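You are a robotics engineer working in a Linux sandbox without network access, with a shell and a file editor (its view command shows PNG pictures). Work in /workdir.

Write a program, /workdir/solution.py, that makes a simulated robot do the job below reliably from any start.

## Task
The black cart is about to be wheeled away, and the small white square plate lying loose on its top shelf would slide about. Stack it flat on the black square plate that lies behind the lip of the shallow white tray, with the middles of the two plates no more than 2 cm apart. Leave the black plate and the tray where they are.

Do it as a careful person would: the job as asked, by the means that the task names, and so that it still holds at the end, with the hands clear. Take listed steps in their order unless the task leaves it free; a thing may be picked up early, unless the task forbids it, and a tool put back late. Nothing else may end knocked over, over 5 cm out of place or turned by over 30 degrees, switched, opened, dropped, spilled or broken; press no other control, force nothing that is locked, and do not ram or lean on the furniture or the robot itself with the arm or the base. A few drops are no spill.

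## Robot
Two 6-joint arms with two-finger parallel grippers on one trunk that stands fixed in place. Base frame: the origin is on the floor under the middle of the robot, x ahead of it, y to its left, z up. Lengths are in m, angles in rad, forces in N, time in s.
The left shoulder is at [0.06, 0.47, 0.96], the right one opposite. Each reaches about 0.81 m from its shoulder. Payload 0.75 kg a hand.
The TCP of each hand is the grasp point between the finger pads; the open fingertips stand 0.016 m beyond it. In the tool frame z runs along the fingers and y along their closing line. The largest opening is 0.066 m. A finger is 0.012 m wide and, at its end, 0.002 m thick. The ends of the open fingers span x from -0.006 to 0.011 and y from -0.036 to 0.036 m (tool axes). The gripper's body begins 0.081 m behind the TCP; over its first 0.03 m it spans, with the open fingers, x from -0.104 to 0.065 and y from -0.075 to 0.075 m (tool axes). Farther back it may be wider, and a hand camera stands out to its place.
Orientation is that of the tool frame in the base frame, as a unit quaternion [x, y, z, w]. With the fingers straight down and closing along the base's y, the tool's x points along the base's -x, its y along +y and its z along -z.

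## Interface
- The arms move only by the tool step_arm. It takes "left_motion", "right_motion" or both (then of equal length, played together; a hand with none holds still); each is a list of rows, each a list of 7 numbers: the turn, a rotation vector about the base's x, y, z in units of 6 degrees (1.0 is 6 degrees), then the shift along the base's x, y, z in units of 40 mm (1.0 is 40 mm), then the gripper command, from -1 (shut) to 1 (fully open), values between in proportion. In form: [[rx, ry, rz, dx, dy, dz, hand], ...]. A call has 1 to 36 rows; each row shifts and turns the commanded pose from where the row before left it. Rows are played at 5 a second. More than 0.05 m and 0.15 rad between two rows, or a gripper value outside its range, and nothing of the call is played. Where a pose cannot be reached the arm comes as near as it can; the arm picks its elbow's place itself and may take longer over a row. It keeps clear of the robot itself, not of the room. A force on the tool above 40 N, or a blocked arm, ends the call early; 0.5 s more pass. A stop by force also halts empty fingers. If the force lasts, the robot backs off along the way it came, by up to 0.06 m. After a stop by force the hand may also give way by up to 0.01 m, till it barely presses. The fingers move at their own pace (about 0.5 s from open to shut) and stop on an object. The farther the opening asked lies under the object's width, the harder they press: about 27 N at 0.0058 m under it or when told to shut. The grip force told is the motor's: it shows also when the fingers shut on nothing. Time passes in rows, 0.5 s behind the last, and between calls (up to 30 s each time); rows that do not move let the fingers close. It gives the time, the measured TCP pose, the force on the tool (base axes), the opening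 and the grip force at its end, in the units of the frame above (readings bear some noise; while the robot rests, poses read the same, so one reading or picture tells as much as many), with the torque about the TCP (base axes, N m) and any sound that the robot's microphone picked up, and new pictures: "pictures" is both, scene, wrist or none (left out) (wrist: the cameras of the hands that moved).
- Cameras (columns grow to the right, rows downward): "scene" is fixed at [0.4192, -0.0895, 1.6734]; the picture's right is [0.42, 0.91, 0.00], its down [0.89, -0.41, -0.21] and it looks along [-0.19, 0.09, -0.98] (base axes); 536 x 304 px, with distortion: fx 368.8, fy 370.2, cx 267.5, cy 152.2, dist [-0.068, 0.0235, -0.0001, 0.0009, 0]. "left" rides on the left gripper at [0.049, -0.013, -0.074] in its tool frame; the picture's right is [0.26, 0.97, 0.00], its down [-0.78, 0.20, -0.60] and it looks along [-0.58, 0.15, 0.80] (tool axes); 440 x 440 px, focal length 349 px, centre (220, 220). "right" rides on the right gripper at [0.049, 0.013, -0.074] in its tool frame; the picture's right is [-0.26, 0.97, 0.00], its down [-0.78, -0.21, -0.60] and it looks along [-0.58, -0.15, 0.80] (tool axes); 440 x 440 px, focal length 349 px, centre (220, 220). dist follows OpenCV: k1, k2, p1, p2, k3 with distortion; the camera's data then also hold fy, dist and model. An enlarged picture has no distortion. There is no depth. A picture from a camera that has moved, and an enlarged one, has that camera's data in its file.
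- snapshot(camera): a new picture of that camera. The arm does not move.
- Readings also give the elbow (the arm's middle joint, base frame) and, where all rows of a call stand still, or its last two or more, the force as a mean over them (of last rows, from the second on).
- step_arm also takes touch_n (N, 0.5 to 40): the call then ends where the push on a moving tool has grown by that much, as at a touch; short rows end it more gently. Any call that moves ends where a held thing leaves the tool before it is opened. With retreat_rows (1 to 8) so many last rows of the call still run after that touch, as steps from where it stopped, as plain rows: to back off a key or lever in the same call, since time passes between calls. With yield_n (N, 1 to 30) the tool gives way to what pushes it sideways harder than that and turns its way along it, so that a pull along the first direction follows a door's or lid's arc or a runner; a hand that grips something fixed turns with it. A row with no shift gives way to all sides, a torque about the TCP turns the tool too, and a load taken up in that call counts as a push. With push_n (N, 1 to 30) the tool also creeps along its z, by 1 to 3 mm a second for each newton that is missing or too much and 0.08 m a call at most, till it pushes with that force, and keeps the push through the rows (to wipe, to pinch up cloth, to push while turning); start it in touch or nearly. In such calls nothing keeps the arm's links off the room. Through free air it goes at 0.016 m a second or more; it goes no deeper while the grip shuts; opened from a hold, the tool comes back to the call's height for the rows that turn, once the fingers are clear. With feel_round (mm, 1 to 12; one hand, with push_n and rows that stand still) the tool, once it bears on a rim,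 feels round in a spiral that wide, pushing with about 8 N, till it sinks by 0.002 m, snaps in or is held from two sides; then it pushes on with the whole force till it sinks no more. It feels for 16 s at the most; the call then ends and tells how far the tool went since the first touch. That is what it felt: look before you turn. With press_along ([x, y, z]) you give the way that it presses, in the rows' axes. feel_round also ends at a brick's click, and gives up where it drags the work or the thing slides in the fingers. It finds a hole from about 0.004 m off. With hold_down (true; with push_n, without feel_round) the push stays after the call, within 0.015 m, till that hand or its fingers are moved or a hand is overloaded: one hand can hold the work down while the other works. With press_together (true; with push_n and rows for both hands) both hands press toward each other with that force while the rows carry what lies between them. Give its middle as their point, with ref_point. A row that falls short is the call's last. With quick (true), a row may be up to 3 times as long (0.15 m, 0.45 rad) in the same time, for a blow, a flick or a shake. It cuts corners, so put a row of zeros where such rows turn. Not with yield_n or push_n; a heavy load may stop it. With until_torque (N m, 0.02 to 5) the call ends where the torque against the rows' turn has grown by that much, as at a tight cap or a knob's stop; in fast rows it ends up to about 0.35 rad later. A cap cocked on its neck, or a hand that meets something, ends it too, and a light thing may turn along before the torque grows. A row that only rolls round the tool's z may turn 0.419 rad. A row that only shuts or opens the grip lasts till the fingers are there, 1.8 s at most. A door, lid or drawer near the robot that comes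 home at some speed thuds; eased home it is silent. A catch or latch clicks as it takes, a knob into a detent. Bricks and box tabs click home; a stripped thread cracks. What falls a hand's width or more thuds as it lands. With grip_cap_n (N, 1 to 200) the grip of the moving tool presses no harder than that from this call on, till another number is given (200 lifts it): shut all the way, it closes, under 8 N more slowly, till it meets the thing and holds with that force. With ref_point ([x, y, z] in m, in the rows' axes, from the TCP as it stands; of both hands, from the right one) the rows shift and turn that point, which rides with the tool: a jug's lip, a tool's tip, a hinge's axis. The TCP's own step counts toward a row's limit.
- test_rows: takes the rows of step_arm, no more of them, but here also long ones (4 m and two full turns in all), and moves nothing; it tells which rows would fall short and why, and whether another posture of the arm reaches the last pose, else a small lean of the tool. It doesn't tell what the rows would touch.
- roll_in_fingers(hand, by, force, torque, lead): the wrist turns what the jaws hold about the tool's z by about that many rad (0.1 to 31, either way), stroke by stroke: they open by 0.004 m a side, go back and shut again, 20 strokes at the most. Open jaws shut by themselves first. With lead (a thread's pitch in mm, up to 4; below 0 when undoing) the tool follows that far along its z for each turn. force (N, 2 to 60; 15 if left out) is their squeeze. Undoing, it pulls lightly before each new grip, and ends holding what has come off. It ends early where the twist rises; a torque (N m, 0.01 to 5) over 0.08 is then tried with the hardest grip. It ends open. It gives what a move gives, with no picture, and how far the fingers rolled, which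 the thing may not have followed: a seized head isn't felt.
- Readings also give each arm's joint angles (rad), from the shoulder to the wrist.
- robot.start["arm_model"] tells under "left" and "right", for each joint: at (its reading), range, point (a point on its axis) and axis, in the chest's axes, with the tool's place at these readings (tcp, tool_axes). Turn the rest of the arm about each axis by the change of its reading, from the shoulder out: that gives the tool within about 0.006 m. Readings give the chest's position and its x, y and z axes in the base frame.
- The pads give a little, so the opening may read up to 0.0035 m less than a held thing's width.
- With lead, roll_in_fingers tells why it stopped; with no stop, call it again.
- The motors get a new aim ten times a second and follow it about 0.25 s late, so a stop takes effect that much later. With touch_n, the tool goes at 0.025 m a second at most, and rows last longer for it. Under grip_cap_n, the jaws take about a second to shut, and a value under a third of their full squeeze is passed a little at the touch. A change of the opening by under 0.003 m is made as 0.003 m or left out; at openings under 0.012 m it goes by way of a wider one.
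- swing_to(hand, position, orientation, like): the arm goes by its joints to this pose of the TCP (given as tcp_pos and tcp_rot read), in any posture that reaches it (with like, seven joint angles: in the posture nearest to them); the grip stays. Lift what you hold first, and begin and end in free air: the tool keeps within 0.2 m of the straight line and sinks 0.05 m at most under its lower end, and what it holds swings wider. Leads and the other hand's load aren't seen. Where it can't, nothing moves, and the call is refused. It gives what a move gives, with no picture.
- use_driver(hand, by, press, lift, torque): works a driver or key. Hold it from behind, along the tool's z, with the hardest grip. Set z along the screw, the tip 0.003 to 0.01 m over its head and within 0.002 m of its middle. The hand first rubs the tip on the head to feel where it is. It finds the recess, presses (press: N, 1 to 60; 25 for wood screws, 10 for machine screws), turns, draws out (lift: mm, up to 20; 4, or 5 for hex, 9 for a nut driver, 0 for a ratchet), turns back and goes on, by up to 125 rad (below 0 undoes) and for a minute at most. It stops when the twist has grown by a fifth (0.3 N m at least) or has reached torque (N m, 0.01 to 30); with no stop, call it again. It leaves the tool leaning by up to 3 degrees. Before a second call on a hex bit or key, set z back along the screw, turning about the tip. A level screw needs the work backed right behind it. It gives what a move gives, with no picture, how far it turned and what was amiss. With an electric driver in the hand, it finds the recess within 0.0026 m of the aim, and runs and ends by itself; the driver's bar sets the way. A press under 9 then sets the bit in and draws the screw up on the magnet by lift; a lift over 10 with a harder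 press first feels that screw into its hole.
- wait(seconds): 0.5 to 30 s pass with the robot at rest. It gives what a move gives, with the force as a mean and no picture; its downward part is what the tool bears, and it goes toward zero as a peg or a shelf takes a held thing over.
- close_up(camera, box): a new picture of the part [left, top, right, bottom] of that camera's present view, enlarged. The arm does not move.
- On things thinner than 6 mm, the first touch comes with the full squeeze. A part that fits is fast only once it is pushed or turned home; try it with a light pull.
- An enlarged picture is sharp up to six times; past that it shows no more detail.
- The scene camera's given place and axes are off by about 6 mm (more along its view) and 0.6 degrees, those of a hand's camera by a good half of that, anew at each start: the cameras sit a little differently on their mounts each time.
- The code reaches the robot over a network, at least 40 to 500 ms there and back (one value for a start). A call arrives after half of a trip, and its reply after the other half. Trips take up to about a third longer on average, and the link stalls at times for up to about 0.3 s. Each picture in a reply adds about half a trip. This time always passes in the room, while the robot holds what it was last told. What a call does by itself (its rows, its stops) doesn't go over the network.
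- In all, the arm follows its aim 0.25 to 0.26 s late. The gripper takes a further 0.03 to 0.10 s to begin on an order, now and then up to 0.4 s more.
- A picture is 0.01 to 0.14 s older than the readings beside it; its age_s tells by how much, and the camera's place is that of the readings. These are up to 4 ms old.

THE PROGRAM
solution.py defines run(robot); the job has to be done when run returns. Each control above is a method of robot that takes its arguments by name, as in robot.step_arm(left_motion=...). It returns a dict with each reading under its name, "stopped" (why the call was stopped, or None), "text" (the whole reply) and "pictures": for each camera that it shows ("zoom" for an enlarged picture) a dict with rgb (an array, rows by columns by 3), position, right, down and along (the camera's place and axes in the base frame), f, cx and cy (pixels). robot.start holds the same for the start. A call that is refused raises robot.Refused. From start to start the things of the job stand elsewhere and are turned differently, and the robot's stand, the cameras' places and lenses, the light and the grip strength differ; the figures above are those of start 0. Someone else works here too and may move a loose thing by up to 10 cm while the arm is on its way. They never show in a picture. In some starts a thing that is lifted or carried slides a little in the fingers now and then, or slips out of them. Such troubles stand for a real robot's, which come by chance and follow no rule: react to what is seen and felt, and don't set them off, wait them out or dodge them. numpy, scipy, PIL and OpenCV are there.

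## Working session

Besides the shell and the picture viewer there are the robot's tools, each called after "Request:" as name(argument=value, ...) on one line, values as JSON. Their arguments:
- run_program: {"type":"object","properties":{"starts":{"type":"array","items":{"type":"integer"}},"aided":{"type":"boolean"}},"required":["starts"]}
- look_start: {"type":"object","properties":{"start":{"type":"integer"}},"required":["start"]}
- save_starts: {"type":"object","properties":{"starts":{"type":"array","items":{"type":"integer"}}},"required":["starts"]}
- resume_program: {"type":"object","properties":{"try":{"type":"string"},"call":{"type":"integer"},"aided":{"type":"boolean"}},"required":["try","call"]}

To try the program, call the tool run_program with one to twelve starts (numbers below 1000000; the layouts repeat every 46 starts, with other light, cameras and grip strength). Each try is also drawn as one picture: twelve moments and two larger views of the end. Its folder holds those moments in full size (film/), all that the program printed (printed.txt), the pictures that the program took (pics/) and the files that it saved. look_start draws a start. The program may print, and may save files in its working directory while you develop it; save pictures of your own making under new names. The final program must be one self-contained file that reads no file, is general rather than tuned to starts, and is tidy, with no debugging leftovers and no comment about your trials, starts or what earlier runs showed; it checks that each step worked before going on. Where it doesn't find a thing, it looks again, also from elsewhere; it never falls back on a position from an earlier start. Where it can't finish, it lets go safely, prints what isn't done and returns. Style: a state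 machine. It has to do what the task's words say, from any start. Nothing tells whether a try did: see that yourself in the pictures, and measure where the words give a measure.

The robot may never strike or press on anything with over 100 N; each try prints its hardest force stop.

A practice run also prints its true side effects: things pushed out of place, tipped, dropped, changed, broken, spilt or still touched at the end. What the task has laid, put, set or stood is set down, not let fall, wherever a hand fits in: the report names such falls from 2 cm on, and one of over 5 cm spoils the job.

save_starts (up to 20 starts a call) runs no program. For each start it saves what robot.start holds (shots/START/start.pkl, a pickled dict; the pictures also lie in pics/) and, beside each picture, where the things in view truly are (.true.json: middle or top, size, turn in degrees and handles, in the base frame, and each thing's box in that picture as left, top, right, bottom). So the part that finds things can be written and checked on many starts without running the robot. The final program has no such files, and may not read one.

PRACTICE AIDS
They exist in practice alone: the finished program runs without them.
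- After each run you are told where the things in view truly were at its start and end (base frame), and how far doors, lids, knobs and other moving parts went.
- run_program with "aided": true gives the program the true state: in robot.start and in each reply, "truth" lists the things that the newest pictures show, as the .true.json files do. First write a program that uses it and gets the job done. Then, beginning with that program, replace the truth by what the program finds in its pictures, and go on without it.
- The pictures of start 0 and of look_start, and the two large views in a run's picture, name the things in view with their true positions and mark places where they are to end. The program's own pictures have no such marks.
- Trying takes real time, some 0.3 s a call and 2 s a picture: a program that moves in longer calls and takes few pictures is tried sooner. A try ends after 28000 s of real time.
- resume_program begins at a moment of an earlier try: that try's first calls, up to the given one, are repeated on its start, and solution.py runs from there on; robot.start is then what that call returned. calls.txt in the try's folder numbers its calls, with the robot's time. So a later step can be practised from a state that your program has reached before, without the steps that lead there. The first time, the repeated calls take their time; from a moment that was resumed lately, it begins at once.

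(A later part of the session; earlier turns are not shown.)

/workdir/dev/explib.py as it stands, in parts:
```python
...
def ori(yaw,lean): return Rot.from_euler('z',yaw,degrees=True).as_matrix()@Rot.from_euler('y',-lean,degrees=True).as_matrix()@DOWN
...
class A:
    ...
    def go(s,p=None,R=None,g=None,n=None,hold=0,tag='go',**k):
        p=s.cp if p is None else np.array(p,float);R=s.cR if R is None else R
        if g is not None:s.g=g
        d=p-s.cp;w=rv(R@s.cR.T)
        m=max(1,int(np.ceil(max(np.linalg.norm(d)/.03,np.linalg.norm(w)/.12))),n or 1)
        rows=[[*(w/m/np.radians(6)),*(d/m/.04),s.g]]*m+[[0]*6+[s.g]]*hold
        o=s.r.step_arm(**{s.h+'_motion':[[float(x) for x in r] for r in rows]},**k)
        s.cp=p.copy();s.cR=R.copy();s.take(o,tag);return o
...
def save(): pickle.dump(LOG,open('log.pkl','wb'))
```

View /workdir/runs/005_start0/film.png

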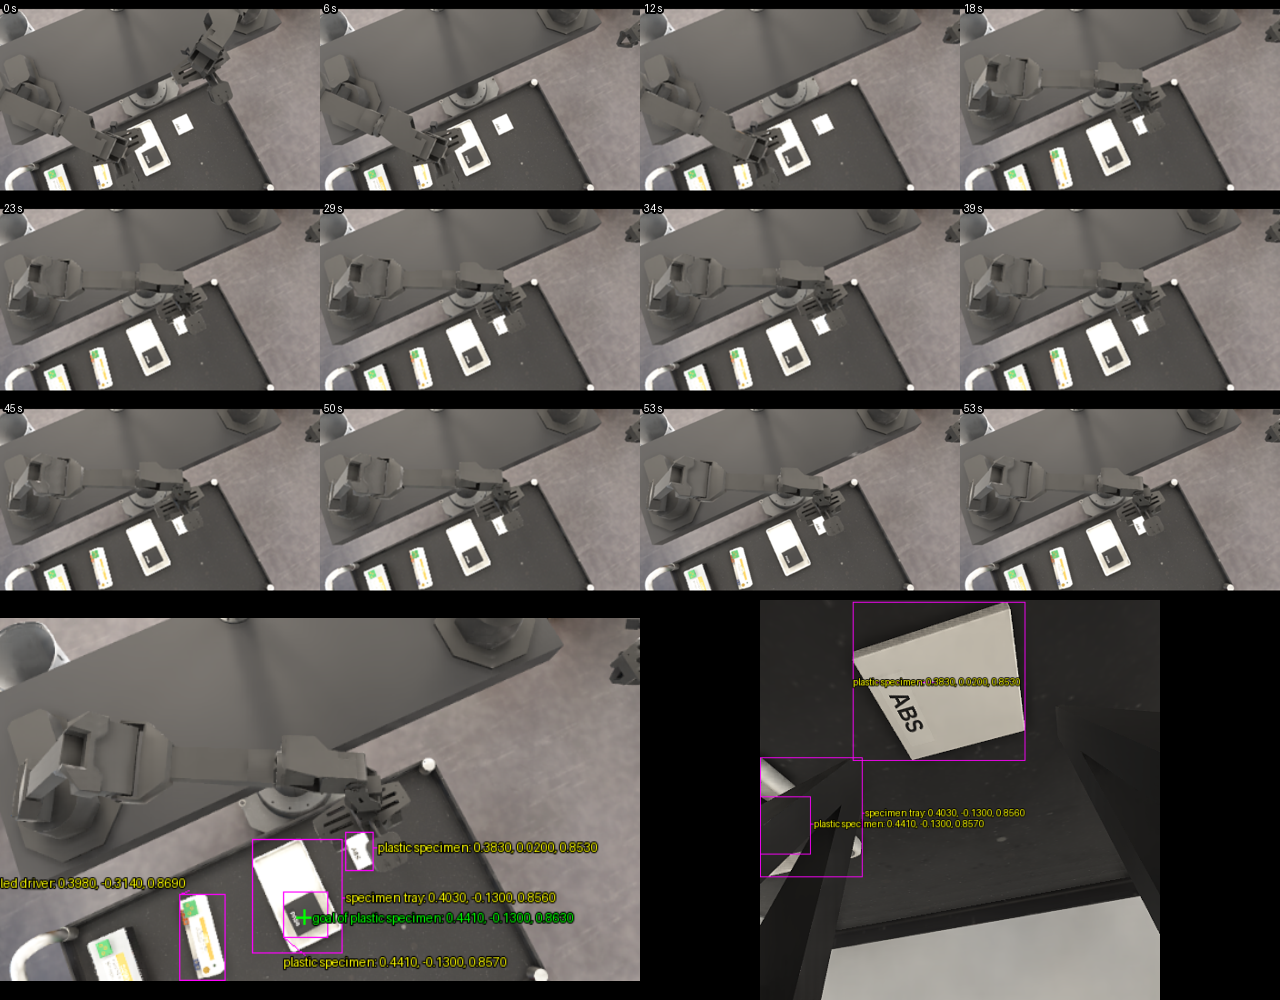

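```bash
cd /workdir; cat > dev/kin.py <<'E'
import numpy as np
from scipy.spatial.transform import Rotation as Rot
def rotm(v): return Rot.from_rotvec(v).as_matrix()
def rv(R): return Rot.from_matrix(R).as_rotvec()
J6=[0,1,3,4,5,6]
class Kin:
    def __init__(s,start,h):
        m=start['arm_model'][h];c=np.array(start['chest position'])
        s.q0=np.array(m['at'])[J6];s.pt=np.array(m['point'])[J6]+c;s.ax=np.array(m['axis'])[J6];s.ax/=np.linalg.norm(s.ax,axis=1)[:,None]
        s.p0=np.array(m['tcp'])+c;s.R0=Rot.from_matrix(np.array(m['tool_axes']).T).as_matrix();s.rng=np.array(m['range'])[J6]
    def fk(s,q,jac=False):
        R=np.eye(3);t=np.zeros(3);A=[];P=[]
        for i in range(6):
            A.append(R@s.ax[i]);P.append(R@s.pt[i]+t)
            Ri=rotm(s.ax[i]*(q[i]-s.q0[i]));t=t+R@(s.pt[i]-Ri@s.pt[i]);R=R@Ri
        p=R@s.p0+t;R=R@s.R0
        if not jac:return p,R
        A=np.array(A);return p,R,np.vstack([np.cross(A,p-np.array(P)).T,A.T])
    def ik(s,p,R,q):
        q=np.array(q,float)
        for i in range(50):
            p1,R1,J=s.fk(q,True);e=np.r_[p-p1,rv(R@R1.T)]
            if np.abs(e).max()<1e-6:break
            d=np.linalg.solve(J.T@J+1e-7*np.eye(6),J.T@e);q+=d*min(1,.3/np.abs(d).max())
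        return q
E
cat > dev/an1.py <<'E'
import pickle,sys,numpy as np
sys.path.insert(0,'dev');from kin import *
np.set_printoptions(precision=3,suppress=True,linewidth=200)
st=pickle.load(open('shots/0/start.pkl','rb'));K={h:Kin(st,h) for h in ['left','right']}
for tag,h,cp,cR,o in pickle.load(open('runs/005_start0/log.pkl','rb')):
    if tag=='zoom':continue
    q=np.array(o[h+'_joint angles'])[J6];p,R=K[h].fk(q)
    qm=K[h].ik(np.array(o[h+'_tcp_pos']),Rot.from_quat(o[h+'_tcp_rot']).as_matrix(),q)
    qc=K[h].ik(cp,cR,q)
    print(tag,q,'cmd-q mrad',np.round((qc-q)*1e3),'fkerr',np.round((p-o[h+'_tcp_pos'])*1e3,1),np.round((qm-q)*1e3))
E
python3 dev/an1.py
python3 -c "
import cv2,numpy as np
f=['005_zoom','006_zoom','007_zoom','004_left','008_left','009_left','010_left','012_left','013_right','014_right','060_right','000_right']
ims=[cv2.imread('runs/005_start0/pics/%s.png'%x) for x in f];print([i.shape for i in ims]);ims=[cv2.resize(i,(440,440)) for i in ims]
cv2.imwrite('dev/w.png',np.vstack([np.hstack(ims[j*4:j*4+4]) for j in range(3)]))"; cat runs/005_start0/pics/00[56]_zoom.json
```

```text
zero [0.73  0.213 1.45  0.    1.494 0.726] cmd-q mrad [-1.  1.  1.  1. -1. -0.] fkerr [-0.3  0.3  0.5] [-1.  1.  1.  1. -1. -0.]
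zero [0.73  0.213 1.45  0.    1.494 0.726] cmd-q mrad [-1.  1.  1.  1. -1. -0.] fkerr [-0.3  0.3  0.5] [-1.  1.  1.  1. -1. -0.]
zero [0.73  0.213 1.45  0.    1.494 0.726] cmd-q mrad [-1.  1.  1.  1. -1. -0.] fkerr [-0.3  0.3  0.5] [-1.  1.  1.  1. -1. -0.]
go [ 0.072 -0.272  1.794  0.002  1.641  0.07 ] cmd-q mrad [  9. -13.  12. -11. -12.  10.] fkerr [-0.4 -0.2 -0.1] [-2.  1. -1.  1. -0. -1.]
go [ 0.068 -0.272  1.794  0.007  1.641  0.066] cmd-q mrad [ 13. -13.  12. -16. -12.  14.] fkerr [-0.3 -0.2 -0.4] [-1.  0. -2.  0.  0.  0.]
go [ 0.068 -0.274  1.794  0.007  1.641  0.066] cmd-q mrad [ 13. -11.  12. -16. -12.  14.] fkerr [-0.5 -0.2 -0.1] [-1.  2. -2.  0.  1.  0.]
go [ 0.068 -0.274  1.794  0.007  1.646  0.066] cmd-q mrad [ 13. -11.  12. -16. -17.  14.] fkerr [-0.7  0.1  0.1] [ 1.  1. -1. -1. -2.  1.]
go [ 0.068 -0.274  1.794  0.007  1.646  0.066] cmd-q mrad [ 13. -11.  12. -16. -17.  14.] fkerr [-0.7  0.1  0.1] [ 1.  1. -1. -1. -2.  1.]
go [0.848 0.363 1.487 0.    1.281 0.846] cmd-q mrad [-1. 16. -1.  1. -4.  0.] fkerr [-0.4  0.2  0.3] [-1.  0.  0. -0. -1.  0.]
go [ 1.129  0.709  0.906 -0.321  1.388  1.154] cmd-q mrad [ -0.   9. -22.   2.   7.   7.] fkerr [-0.4 -0.3 -0.9] [-0. -0. -2. -1.  0.  0.]
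zero [ 1.129  0.709  0.906 -0.323  1.388  1.157] cmd-q mrad [ -0.   9. -22.   4.   7.   4.] fkerr [-0.2 -0.4 -0.9] [ 0. -1. -1. -1. -1.  0.]
zero [ 1.129  0.709  0.906 -0.323  1.388  1.157] cmd-q mrad [ -0.   9. -22.   4.   7.   4.] fkerr [-0.2 -0.4 -0.9] [ 0. -1. -1. -1. -1.  0.]
ax0 [ 1.129  0.71   0.902 -0.323  1.388  1.157] cmd-q mrad [ -4.  12. -26.   5.   9.  -0.] fkerr [-0.1 -0.2  0.1] [ 0.  1. -1. -1.  0. -2.]
ax0 [ 1.127  0.714  0.895 -0.323  1.388  1.155] cmd-q mrad [ -5.  13. -28.   6.  12.  -3.] fkerr [ 0.2 -0.1 -0.4] [ 1. -2.  3. -1. -3.  0.]
ax0 [ 1.124  0.717  0.89  -0.323  1.388  1.152] cmd-q mrad [ -5.  14. -31.   6.  14.  -4.] fkerr [-0.3 -0.1  0.3] [-0.  2. -2. -1.  1. -1.]
ax0 [ 1.122  0.724  0.878 -0.323  1.391  1.148] cmd-q mrad [ -7.  12. -27.   7.  14.  -4.] fkerr [-0.7  0.3  0.3] [-2. -0.  1.  1. -2. -2.]
ax0 [ 1.119  0.73   0.869 -0.323  1.395  1.145] cmd-q mrad [ -7.  11. -27.   8.  13.  -6.] fkerr [-0.6  0.2 -0.3] [-1. -1.  1. -2. -2. -2.]
ax0 [ 1.119  0.73   0.869 -0.323  1.395  1.145] cmd-q mrad [ -4.   6. -18.   7.  10.  -1.] fkerr [-0.6  0.3 -0.3] [-1. -1.  0.  0. -0. -3.]
ax0 [ 1.119  0.73   0.869 -0.323  1.395  1.145] cmd-q mrad [ -0.   1. -10.   6.   7.   3.] fkerr [-0.6  0.4 -0.3] [-1. -1.  1.  0. -1. -3.]
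ax0 [ 1.122  0.73   0.874 -0.323  1.395  1.148] cmd-q mrad [-0. -3. -7.  6.  5.  4.] fkerr [-0.1 -0.3 -0.6] [ 1. -1. -0. -1. -1.  0.]
ax0 [ 1.127  0.73   0.883 -0.323  1.393  1.154] cmd-q mrad [-2. -8. -7.  5.  4.  3.] fkerr [-0.4  0.2 -0.3] [-1. -1.  0. -1. -1. -3.]
ax0 [ 1.129  0.73   0.887 -0.323  1.391  1.155] cmd-q mrad [ -0. -12.  -3.   4.   4.   6.] fkerr [ 0.1 -0.1 -0.3] [ 1.  0. -2. -2.  1.  1.]
ax0 [ 1.133  0.73   0.899 -0.325  1.386  1.161] cmd-q mrad [ -1. -17.  -7.   6.   7.   4.] fkerr [-0.5  0.3 -0.3] [-1. -0. -1.  1.  1. -1.]
ax0 [ 1.136  0.73   0.902 -0.325  1.386  1.164] cmd-q mrad [ -1. -21.  -3.   5.   5.   6.] fkerr [-0.2  0.1 -0.3] [-1. -2.  2.  0. -3. -1.]
ax1 [ 1.138  0.73   0.904 -0.325  1.386  1.166] cmd-q mrad [ -1. -12. -21.   5.  12.   3.] fkerr [-0.4  0.3 -0.3] [-0. -0. -1. -1.  1. -1.]
ax1 [ 1.14   0.73   0.89  -0.325  1.395  1.166] cmd-q mrad [ -2.  -2. -25.   5.  11.   2.] fkerr [-0.1 -0.1 -0.5] [-0. -2.  2.  0. -3.  0.]
ax1 [ 1.141  0.73   0.874 -0.325  1.401  1.166] cmd-q mrad [ -1.   7. -26.   6.  13.   1.] fkerr [-0.   0.2 -0.5] [ 0. -0. -1. -1.  2.  1.]
ax1 [ 1.141  0.737  0.855 -0.325  1.41   1.166] cmd-q mrad [  0.  10. -25.   6.  12.  -0.] fkerr [ 0.2 -0.1 -0. ] [-0. -1.  1.  2. -1. -2.]
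ax1 [ 1.145  0.747  0.834 -0.325  1.419  1.166] cmd-q mrad [ -2.  10. -23.   6.  12.  -1.] fkerr [-0.6  0.4  0.1] [-1. -1.  2.  0. -2. -0.]
ax1 [ 1.145  0.747  0.834 -0.325  1.417  1.166] cmd-q mrad [-4.  0. -4.  6.  5. -0.] fkerr [-0.5  0.5  0.4] [-1.  1.  0.  0.  1. -0.]
ax1 [ 1.145  0.747  0.855 -0.325  1.41   1.166] cmd-q mrad [ -5. -10.  -7.   6.   4.   1.] fkerr [-0.5  0.2  0.3] [-1.  1.  0. -1. -0. -1.]
ax1 [ 1.145  0.747  0.867 -0.325  1.403  1.166] cmd-q mrad [ -7. -19.  -2.   5.   3.   2.] fkerr [-0.6  0.5  0.3] [-1.  1. -2. -0.  2. -3.]
ax1 [ 1.143  0.747  0.887 -0.325  1.393  1.166] cmd-q mrad [ -6. -29.  -4.   5.   5.   3.] fkerr [-0.5  0.2  0.1] [-1.  2. -2. -0.  2. -2.]
ax1 [ 1.141  0.74   0.906 -0.325  1.386  1.166] cmd-q mrad [ -6. -31.  -7.   5.   5.   4.] fkerr [-0.2 -0.3 -0.4] [-0.  0. -2.  0.  0.  0.]
ax1 [ 1.14   0.731  0.922 -0.325  1.379  1.166] cmd-q mrad [ -6. -31.  -6.   5.   4.   5.] fkerr [-0.4  0.6 -0.2] [-1. -3.  5.  0. -3.  2.]
ax1 [ 1.138  0.724  0.934 -0.325  1.374  1.168] cmd-q mrad [ -6. -33.  -2.   5.   2.   3.] fkerr [-0.2 -0.2 -0.1] [-0. -0. -0.  0. -1. -1.]
ax2 [ 1.138  0.721  0.939 -0.326  1.374  1.168] cmd-q mrad [ -6. -30. -13.   6.   8.   1.] fkerr [-0.1 -0.3  0.1] [ 0. -0.  1. -0. -2.  1.]
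ax2 [ 1.138  0.721  0.939 -0.326  1.379  1.168] cmd-q mrad [ -6. -31. -19.   6.   9.  -1.] fkerr [ 0.1 -0.4  0.1] [ 1.  1. -2. -0.  1. -0.]
ax2 [ 1.138  0.721  0.932 -0.326  1.384  1.168] cmd-q mrad [ -6. -31. -18.   7.  10.  -3.] fkerr [-0.  -0.1  0. ] [-0.  0. -1.  1.  0. -1.]
ax2 [ 1.138  0.721  0.93  -0.326  1.389  1.166] cmd-q mrad [ -6. -31. -22.   7.  11.  -3.] fkerr [-0.  -0.1  0.1] [ 0.  1. -1. -1.  0. -2.]
ax2 [ 1.138  0.717  0.93  -0.326  1.391  1.166] cmd-q mrad [ -6. -28. -29.   7.  15.  -5.] fkerr [-0.   0.1  0.1] [-0. -0.  0.  0.  0. -1.]
ax2 [ 1.138  0.717  0.93  -0.326  1.391  1.166] cmd-q mrad [ -6. -27. -22.   7.   9.  -3.] fkerr [-0.  -0.1 -0.3] [-0. -1.  1.  1. -1. -1.]
ax2 [ 1.138  0.717  0.93  -0.326  1.389  1.166] cmd-q mrad [ -6. -27. -16.   7.   5.  -1.] fkerr [ 0.   0.1 -0.3] [ 0. -1.  1. -1. -0. -0.]
ax2 [ 1.138  0.717  0.93  -0.326  1.382  1.166] cmd-q mrad [ -6. -27. -10.   6.   6.   1.] fkerr [ 0.1 -0.1 -0. ] [ 0. -1.  2.  0. -3. -1.]
ax2 [ 1.138  0.717  0.93  -0.326  1.379  1.166] cmd-q mrad [ -6. -26.  -4.   6.   3.   3.] fkerr [ 0.1 -0.1  0.1] [-0. -1.  1.  1. -2. -3.]
ax2 [ 1.138  0.717  0.939 -0.326  1.372  1.168] cmd-q mrad [ -6. -26.  -7.   6.   4.   3.] fkerr [ 0.1 -0.1  0.1] [ 0.  0.  0. -0. -0.  0.]
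ax2 [ 1.138  0.717  0.942 -0.326  1.367  1.169] cmd-q mrad [ -6. -25.  -5.   5.   3.   4.] fkerr [ 0.  -0.3 -0.1] [ 0.  1. -3.  0.  2. -0.]
ax2 [ 1.138  0.716  0.953 -0.326  1.358  1.173] cmd-q mrad [ -6. -24. -10.   5.   6.   2.] fkerr [0.1 0.1 0.5] [-0.  2. -2.  1.  2. -2.]
go [ 1.117  0.74   0.965 -0.33   1.283  1.178] cmd-q mrad [ -5.  15. -16.   6.   9.   0.] fkerr [0.2 0.1 0.1] [-0. -1.  1.  2. -0. -3.]
[(306, 536, 3), (440, 440, 3), (440, 440, 3), (440, 440, 3), (440, 440, 3), (440, 440, 3), (440, 440, 3), (440, 440, 3), (440, 440, 3), (440, 440, 3), (440, 440, 3), (440, 440, 3)]
{"position": [0.4192, -0.0895, 1.6734], "right": [0.4203, 0.9074, 0.0], "down": [0.8862, -0.4105, -0.2148], "along": [-0.1949, 0.0903, -0.9767], "f": 798.4, "cx": 262.6, "cy": -16.9, "age_s": 0.033}{"position": [0.2833, 0.4371, 1.1542], "right": [-0.2543, 0.9671, 0.0], "down": [0.7874, 0.207, 0.5806], "along": [0.5615, 0.1477, -0.8142], "f": 1279.8, "cx": 623.3, "cy": 550.0, "age_s": 0.029}
```

View /workdir/dev/w.png

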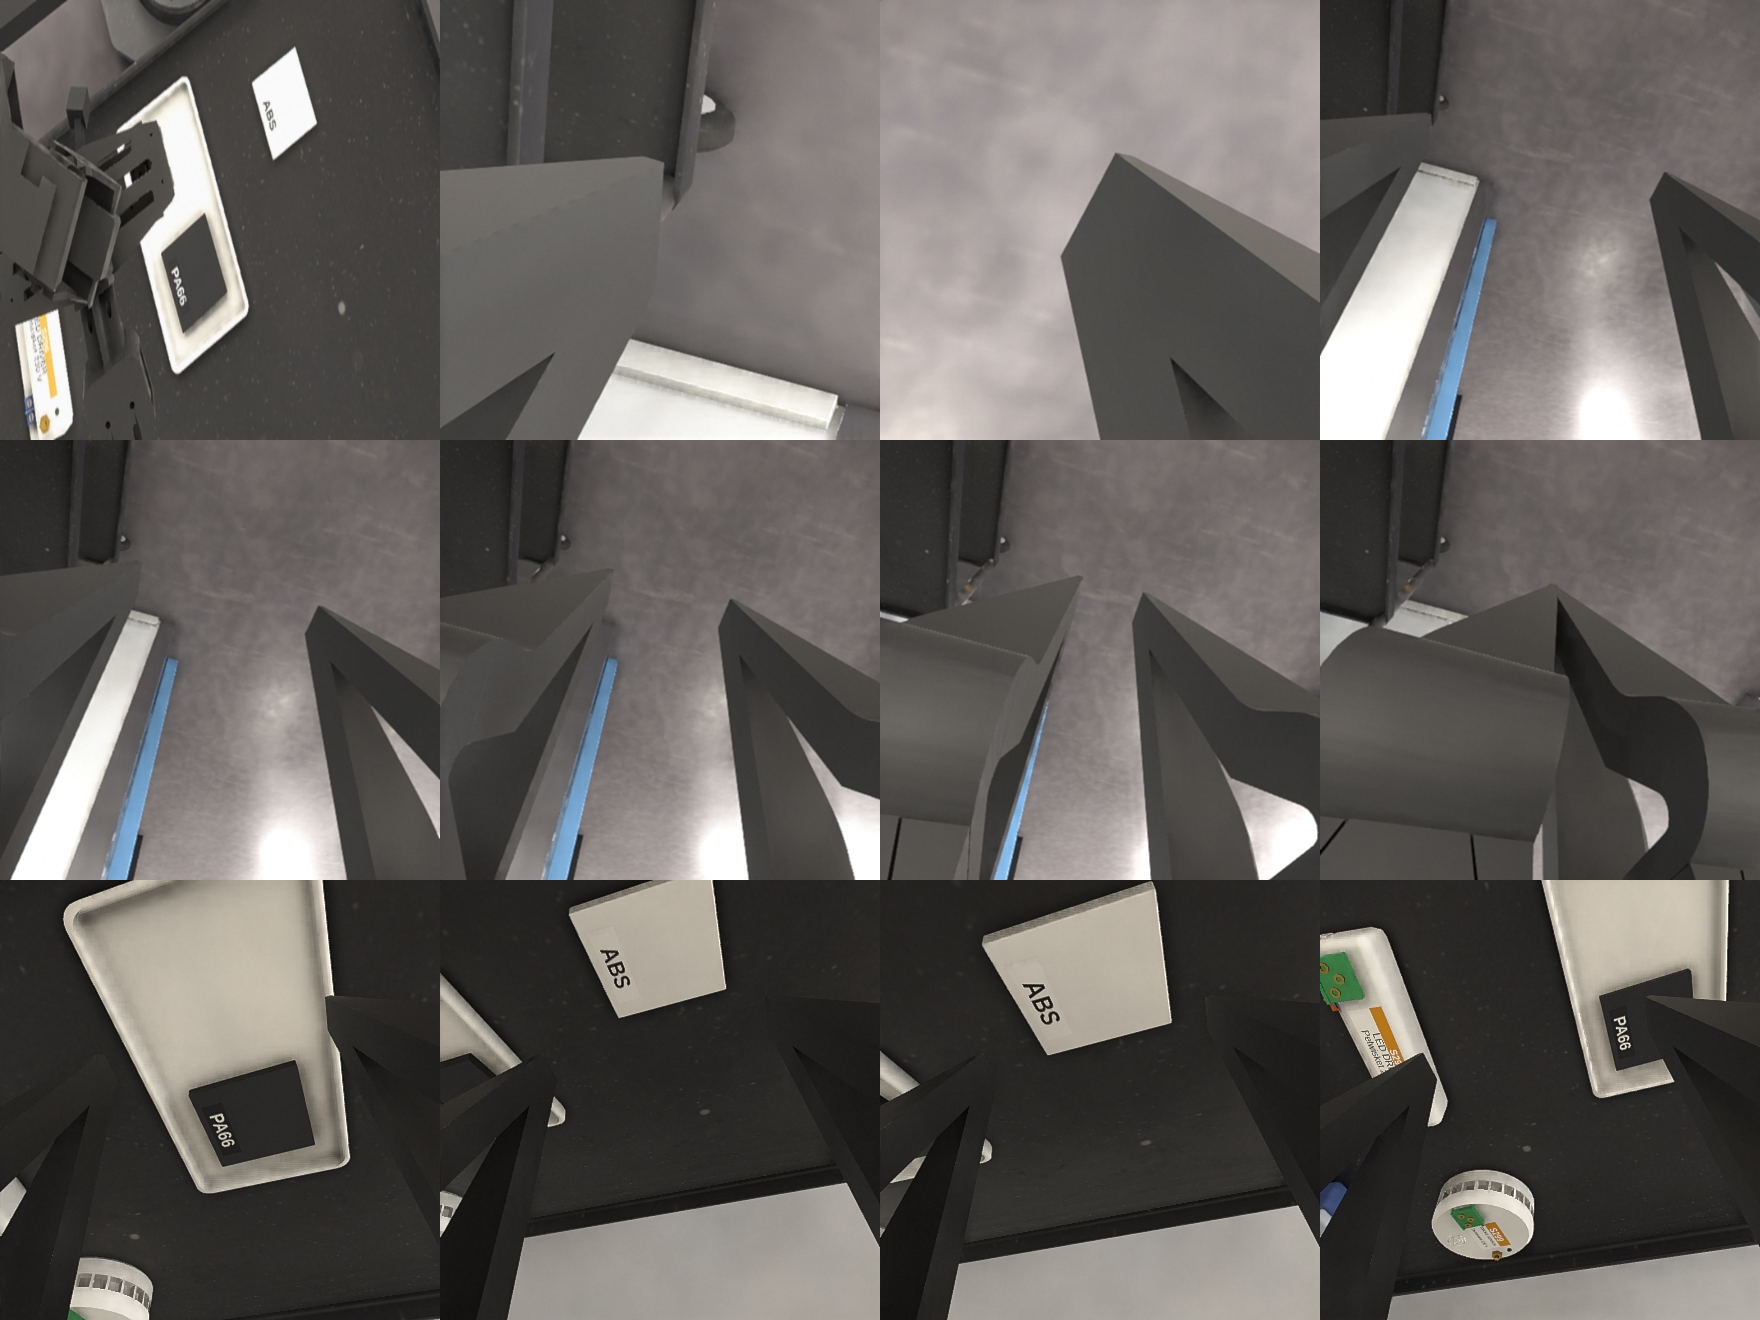

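```bash
cd /workdir; cat > dev/an2.py <<'E'
import pickle,sys,numpy as np
sys.path.insert(0,'dev');from kin import *
np.set_printoptions(precision=3,suppress=True,linewidth=200)
st=pickle.load(open('shots/0/start.pkl','rb'));K={h:Kin(st,h) for h in ['left','right']}
E=[];T=[]
for tag,h,cp,cR,o in pickle.load(open('runs/005_start0/log.pkl','rb')):
    if not tag.startswith('ax'):continue
    q=np.array(o[h+'_joint angles'])[J6];p,R,J=K[h].fk(q,True)
    qm=K[h].ik(np.array(o[h+'_tcp_pos']),Rot.from_quat(o[h+'_tcp_rot']).as_matrix(),q)
    qc=K[h].ik(cp,cR,q)
    E.append((qc-(q+qm)/2)*1e3);T.append(J.T@np.r_[o[h+'_contact_force'],o[h+'_moment']])
E=np.array(E);T=np.array(T)
for j in range(6):
    c=np.polyfit(E[:,j],T[:,j],1);print(j,c,np.std(np.polyval(c,E[:,j])-T[:,j]),T[:,j].min(),T[:,j].max(),E[:,j].min(),E[:,j].max())
print(np.c_[np.round(E),np.round(T,2)][::2])
E
python3 dev/an2.py
python3 -c "
import cv2,numpy as np,pickle
ims=[cv2.imread('runs/005_start0/pics/004_left.png'),pickle.load(open('shots/21/start.pkl','rb'))['pictures']['left']['rgb'][:,:,::-1]]
o=[]
for im in ims:
    im=np.clip(im.astype(float)*2,0,255).astype(np.uint8);im=cv2.resize(im,None,fx=2,fy=2,interpolation=cv2.INTER_CUBIC)
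    for k in range(0,440,50):
        for l in range(0,440,50): cv2.circle(im,(2*k,2*l),1,(0,0,255),-1)
        cv2.putText(im,str(k),(2*k,12),0,.4,(0,255,255));cv2.putText(im,str(k),(0,2*k),0,.4,(0,255,255))
    o.append(im)
cv2.imwrite('dev/w.png',np.hstack(o))"
```

```text
0 [-0.249 -0.656] 1.3725403185890084 -2.0845741171445944 2.82725896088357 -6.643097234740436 0.5068409261528295
1 [0.043 1.145] 2.7949486562227643 -2.937944289807479 4.933827207209832 -32.92905027184323 13.7007528739036
2 [-0.557 -8.617] 1.897871747325138 -7.151088243434386 7.414622871850856 -29.94214378904514 -0.6775034533677005
3 [ 0.239 -1.277] 0.338540790490979 -0.5497740962621032 0.8555861850023834 4.432094947129983 8.453126729279504
4 [ 0.946 -8.282] 2.117787553305608 -5.9270500922136575 5.908213208740494 1.6798218066755854 15.203641244996735
5 [-0.008  0.012] 0.018977004739051367 -0.05872334079337891 0.06637785305708724 -4.943651705830554 6.089474684064067
[[ -4.    12.   -26.     5.     9.     1.    -2.01   3.08   7.4    0.39   5.91  -0.03]
 [ -5.    13.   -30.     7.    14.    -3.    -0.8    2.88   6.91   0.7    5.35   0.03]
 [ -7.    11.   -28.     8.    13.    -5.    -1.69   2.81   6.87   0.31   5.43   0.03]
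 [  0.     2.   -10.     6.     8.     4.    -0.23  -2.12  -2.11  -0.47  -0.96  -0.03]
 [ -1.    -8.    -8.     5.     5.     4.     0.17  -2.54  -4.64  -0.55  -3.21  -0.02]
 [ -0.   -17.    -7.     5.     6.     5.     0.89  -2.37  -5.61  -0.38  -4.25  -0.02]
 [ -1.   -12.   -21.     6.    12.     3.    -1.1    3.04   3.7    0.35   1.97   0.01]
 [ -1.     8.   -26.     6.    12.     0.    -2.08   3.68   6.99   0.35   5.06   0.01]
 [ -1.    11.   -24.     6.    12.    -1.    -2.08   3.4    7.39   0.39   5.85   0.03]
 [ -5.   -10.    -7.     6.     4.     1.     1.09  -2.5   -5.    -0.22  -3.7   -0.  ]
 [ -6.   -30.    -3.     5.     4.     4.     2.13  -2.24  -6.92  -0.12  -5.75  -0.  ]
 [ -6.   -30.    -9.     5.     6.     4.     2.04  -1.97  -7.15  -0.16  -5.93  -0.01]
 [ -6.   -30.   -14.     6.     9.     1.     0.06   2.25  -0.94   0.1   -2.28  -0.01]
 [ -6.   -31.   -18.     6.    10.    -2.    -0.16   4.93   3.77   0.68   0.94   0.07]
 [ -6.   -28.   -29.     7.    15.    -4.     0.32   4.65   2.84   0.71   0.15   0.05]
 [ -6.   -27.   -17.     7.     5.    -1.     0.49   2.35   0.2    0.26  -0.88   0.  ]
 [ -6.   -26.    -5.     5.     4.     5.     2.31  -1.93  -6.65  -0.07  -5.45  -0.05]
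 [ -6.   -26.    -3.     5.     2.     4.     1.81  -1.62  -5.98  -0.08  -4.89  -0.04]]
```

View /workdir/dev/w.png

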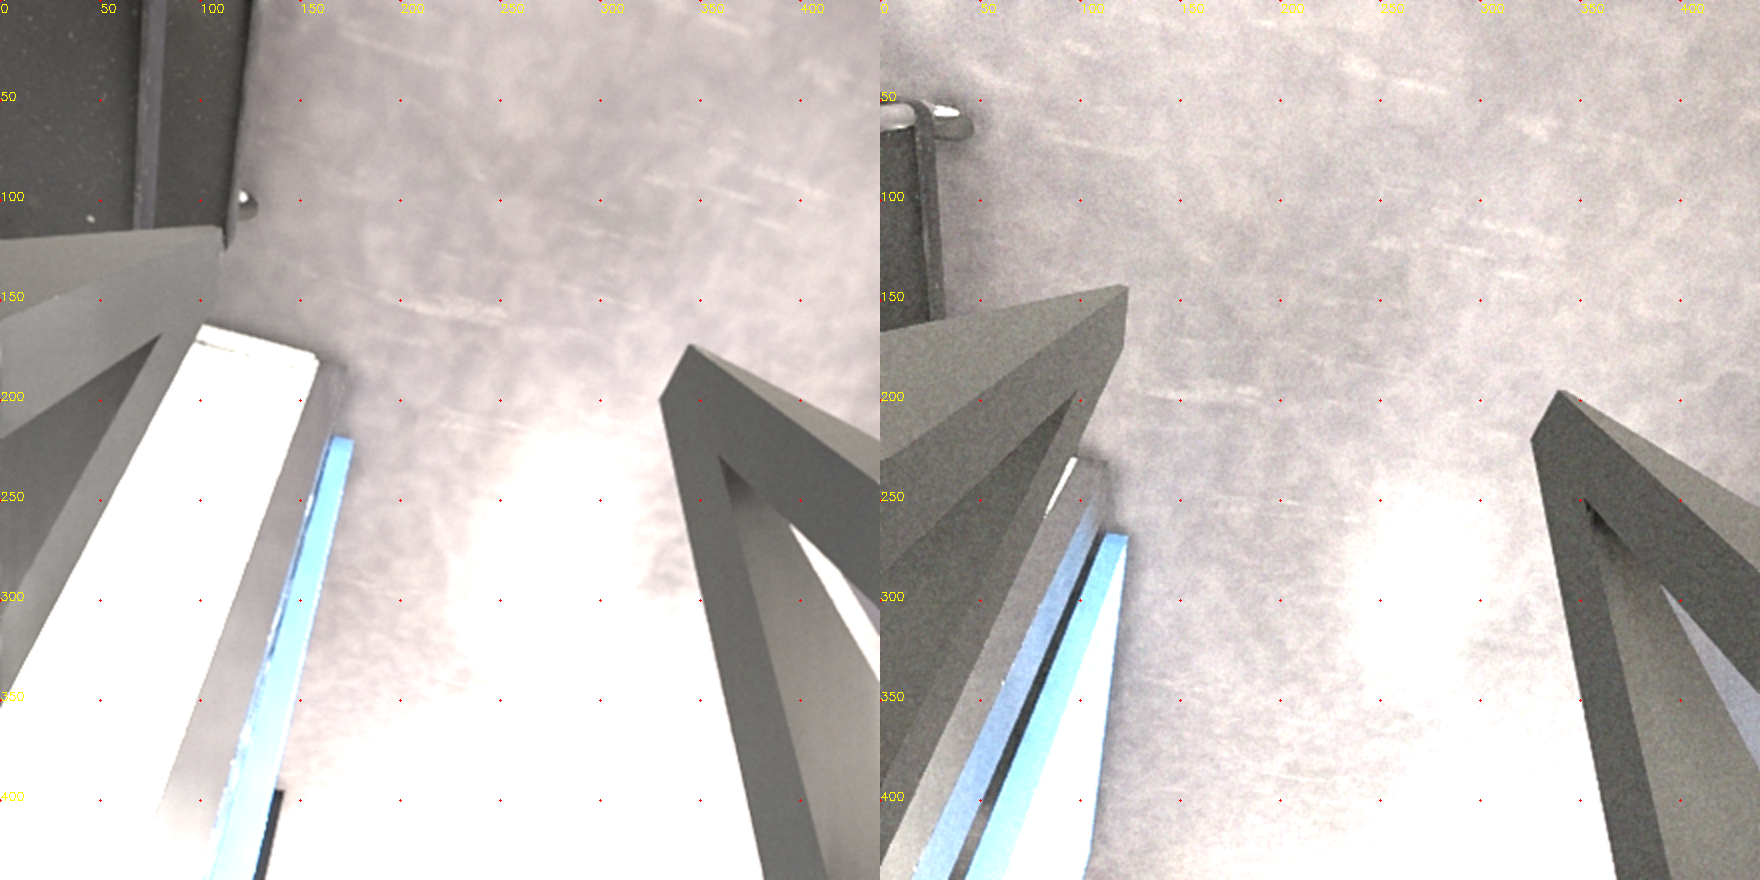

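```bash
cd /workdir; cat > dev/fm.py <<'E'
import pickle,sys,os,numpy as np,cv2
sys.path.insert(0,'dev');from kin import *
from scipy.optimize import least_squares
from scipy.ndimage import map_coordinates
np.set_printoptions(precision=4,suppress=True,linewidth=200)
def mount(o,h):
    c=o['pictures'][h];R=Rot.from_quat(o[h+'_tcp_rot']).as_matrix()
    return R.T@np.c_[c['right'],c['down'],c['along']],R.T@(c['position']-np.array(o[h+'_tcp_pos']))
S={int(i):pickle.load(open(f'shots/{i}/start.pkl','rb')) for i in os.listdir('shots')}
M={}
for h in ['left','right']:
    m=[mount(s,h) for s in S.values()];M[h]=(Rot.from_matrix(np.mean([x[0] for x in m],0)).as_matrix(),np.mean([x[1] for x in m],0))
def lines(m,w):
    xA,xB,y0,sl,xA2,xB2,yO,yO2,xC,zC,xC1,xC2,zt=m*1e-3
    I=lambda x,z:[x,y0+sl*(.016-z)/.05,z]
    A=I(xA,.016+zt);B=I(xB,.016-zt);C=I(xC,zC)
    L=np.array([[A,B],[B,I(xB2,-.05)],[A,I(xA2,-.02)],[[xA,yO,.016+zt],[xA2,yO2,-.02]],[C,I(xC1,-.03)],[C,I(xC2,-.05)]])
    L[...,1]+=w/2
    return np.concatenate([L,L*[1,-1,1]])
def proj(P,h,d):
    R,t=M[h];Q=(P-t-d[:3]*1e-3)@(rotm(np.radians(d[3:]))@R);return Q[...,:2]/Q[...,2:]*349+219.5
def dist(uv,k,pts):
    a=uv[k,0];e=uv[k,1]-a;e=e/np.linalg.norm(e,axis=-1,keepdims=True);d=pts-a;return d[:,0]*e[:,1]-d[:,1]*e[:,0]
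if __name__=='__main__':
    print(M)
    man=[[[(345,172),(330,199),(382,440),(440,248),(440,220),(360,227),(440,317),(413,440),(348,173)],[(111,114),(108,145),(0,355),(0,160),(0,119),(81,167),(0,219),(0,313),(106,113)]],
    [[(339,195),(325,220),(368,440),(440,288),(440,254),(352,248),(440,358),(395,440),(343,196)],[(124,143),(122,173),(0,434),(0,230),(0,165),(98,195),(0,283),(0,387),(119,142)]]]
    pl=[(0,0),(0,2),(1,0),(1,1),(2,1),(3,2),(4,3),(8,3),(5,4),(5,5),(6,4),(7,5)]
    def res(x):
        r=[]
        for i in range(2):
            d=x[13+6*i:19+6*i];uv=proj(lines(x[:13],.066),'left',d)
            for f in range(2): r+=list(dist(uv,np.array([k+6*f for _,k in pl]),np.array([man[i][f][j] for j,_ in pl],float)))
            r+=list(d/[3,3,3,.35,.35,.35])
        return np.r_[r,x[2]/.3,x[3]/1,(x[0]+x[1])/1,x[12]/.2]
    s=least_squares(res,np.r_[6,-6,0,0,15,-10,2,10,0,-5,5,-5,0,np.zeros(12)]);print(s.x,np.round(s.fun,1));np.save('dev/fm0.npy',s.x[:13])
E
python3 dev/fm.py
```

```text
{'left': (array([[ 0.2561, -0.7758, -0.5766],
       [ 0.9666,  0.2054,  0.1529],
       [-0.0002, -0.5966,  0.8026]]), array([ 0.0497, -0.0137, -0.0733])), 'right': (array([[-0.256 , -0.7759, -0.5766],
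       [ 0.9667, -0.2052, -0.153 ],
       [ 0.0004, -0.5966,  0.8026]]), array([ 0.049 ,  0.0117, -0.0743]))}
[  4.9406  -4.7027  -0.011    3.5495  12.4041 -25.0755   1.4144  16.7425  -0.6165  -2.6999   4.742  -15.5609  -0.0357  -6.4408   1.0806   0.8801   0.8157  -0.239    0.19     2.1584  -0.94    -3.0334
   1.3997   0.1917   0.6733] [-0.   0.5 -0.2  0.2  1.9 -2.8  1.9 -0.1  1.4  0.7 -3.6  0.3  0.2  0.3 -0.5 -1.3  1.  -1.5 -0.1  0.7  1.4  0.8 -3.3  2.3 -2.1  0.4  0.3  2.3 -0.7  0.5  0.4 -0.1  0.  -0.7  0.6 -0.4  0.6 -0.3  0.6
  0.6 -2.3  0.5  0.1 -0.4  0.9  0.9  3.  -0.4  1.1 -0.4  0.9  0.4 -3.4 -0.8  0.7 -0.3 -1.   4.   0.5  1.9 -0.   3.5  0.2 -0.2]
```

```bash
cd /workdir; cat > dev/t.py <<'E'
from fm import *
for i in [0,1,2,3,4,20,21,25,46,47]:
    for h in M:
        R,t=mount(S[i],h);print(i,h,t,np.degrees(rv(R@M[h][0].T)).round(2),end='  |  ')
    print()
for tag,h,cp,cR,o in pickle.load(open('runs/005_start0/log.pkl','rb')):
    if h in o['pictures']:R,t=mount(o,h);print(h,t,np.degrees(rv(R@M[h][0].T)).round(2))
E
python3 dev/t.py
```

```text
0 left [ 0.0498 -0.0139 -0.0734] [-0.04 -0.02  0.09]  |  0 right [ 0.0492  0.0119 -0.0743] [ 0.01 -0.06  0.06]  |  
1 left [ 0.0496 -0.0138 -0.0736] [-0.02  0.06 -0.15]  |  1 right [ 0.0491  0.0118 -0.0744] [-0.01  0.12 -0.08]  |  
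2 left [ 0.0499 -0.0136 -0.0734] [0.08 0.07 0.09]  |  2 right [ 0.0494  0.0121 -0.0741] [0.02 0.01 0.12]  |  
3 left [ 0.0472 -0.013  -0.0701] [0.04 0.03 0.05]  |  3 right [ 0.049   0.0117 -0.0745] [0.06 0.08 0.03]  |  
4 left [ 0.0497 -0.0134 -0.0735] [ 0.05  0.05 -0.06]  |  4 right [ 0.049   0.0117 -0.0746] [0.01 0.04 0.02]  |  
20 left [ 0.0497 -0.0137 -0.0731] [ 0.1  -0.02  0.02]  |  20 right [ 0.0489  0.0117 -0.0744] [ 0.01  0.09 -0.07]  |  
21 left [ 0.0497 -0.0136 -0.0732] [-0.   -0.03  0.07]  |  21 right [ 0.0491  0.0119 -0.0745] [-0.09 -0.04  0.03]  |  
25 left [ 0.0499 -0.014  -0.0731] [-0.15  0.04  0.01]  |  25 right [ 0.049   0.0117 -0.0744] [-0.09  0.07  0.02]  |  
46 left [ 0.0499 -0.0136 -0.0734] [ 0.02  0.09 -0.03]  |  46 right [ 0.0488  0.0117 -0.0743] [-0.    0.08 -0.09]  |  
47 left [ 0.0497 -0.0138 -0.0731] [-0.03 -0.12  0.01]  |  47 right [ 0.0491  0.0114 -0.0743] [-0.05 -0.12  0.05]  |  
left [ 0.05   -0.0136 -0.0733] [-0.04 -0.08  0.09]
left [ 0.0501 -0.0138 -0.0729] [-0.04 -0.1   0.11]
left [ 0.0501 -0.0138 -0.0729] [-0.04 -0.14  0.11]
left [ 0.0499 -0.0137 -0.0735] [ 0.05 -0.01  0.01]
left [ 0.0499 -0.0137 -0.0735] [ 0.06 -0.01  0.01]
right [ 0.0491  0.0119 -0.0742] [ 0.02 -0.07  0.04]
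right [ 0.0488  0.0114 -0.0743] [-0.03  0.01  0.09]
right [ 0.0492  0.012  -0.0745] [ 0.04 -0.1   0.14]
```

```bash
cd /workdir; cat dev/explib.py > solution.py; cat >> solution.py <<'E'
def wd(h,p,R): return np.linalg.norm(np.array(p)-.2*R[:,2]-[.06,.47 if h=='left' else -.47,.96])
def run(robot):
    L=A(robot,'left');a=A(robot,'right')
    sp=[np.array(t['centre']) for t in robot.start['truth'] if t['name']=='plastic specimen'];print(sp)
    try:
        park={'left':[.33,.62,1.05],'right':[.33,-.72,1.05]}
        for m in (L,a):
            m.go(m.cp+[0,0,.03],ori(0,0))
            m.go(park[m.h],pictures='both' if m is a else 'wrist',tag='fing')
            for g in [.4,-.2]: m.go(g=g,hold=3,pictures='wrist',tag='fing')
            m.g=1
        for m in (L,a):
            for c in sp:
                for yaw,lean in [(0,0),(0,15),(0,30),(-40 if m is L else 40,15),(-40 if m is L else 40,35)]:
                    R=ori(yaw,lean)
                    for dist in (.09,.05):
                        p=c-dist*ori(yaw,lean+15)[:,2]+[0,0,.01]
                        if wd(m.h,p,R)<.585:
                            if np.linalg.norm(m.cp-p)>.12:
                                q=p.copy();q[2]=.99;q[:2]+=.04*(np.array(park[m.h][:2])-q[:2])/np.linalg.norm(np.array(park[m.h][:2])-q[:2]);m.go(q,R)
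                            m.go(p,R,pictures='wrist',tag='view%.3f'%wd(m.h,p,R),hold=1)
            q=m.cp.copy();q[2]=1.0;q[:2]+=.05*(np.array(park[m.h][:2])-q[:2])/np.linalg.norm(np.array(park[m.h][:2])-q[:2]);m.go(q)
            m.go(park[m.h],ori(0,0))
        R=ori(0,0)
        for r in [.5,.56,.57,.58,.59,.595,.6,.595,.59,.58,.57,.56,.5]:
            hor=np.sqrt(r*r-.2**2);L.go([.06+hor*.8,.47-hor*.6,.96],R,n=4,tag='str%.3f'%r)
    finally: save()
E
```

```text
(no output)
```

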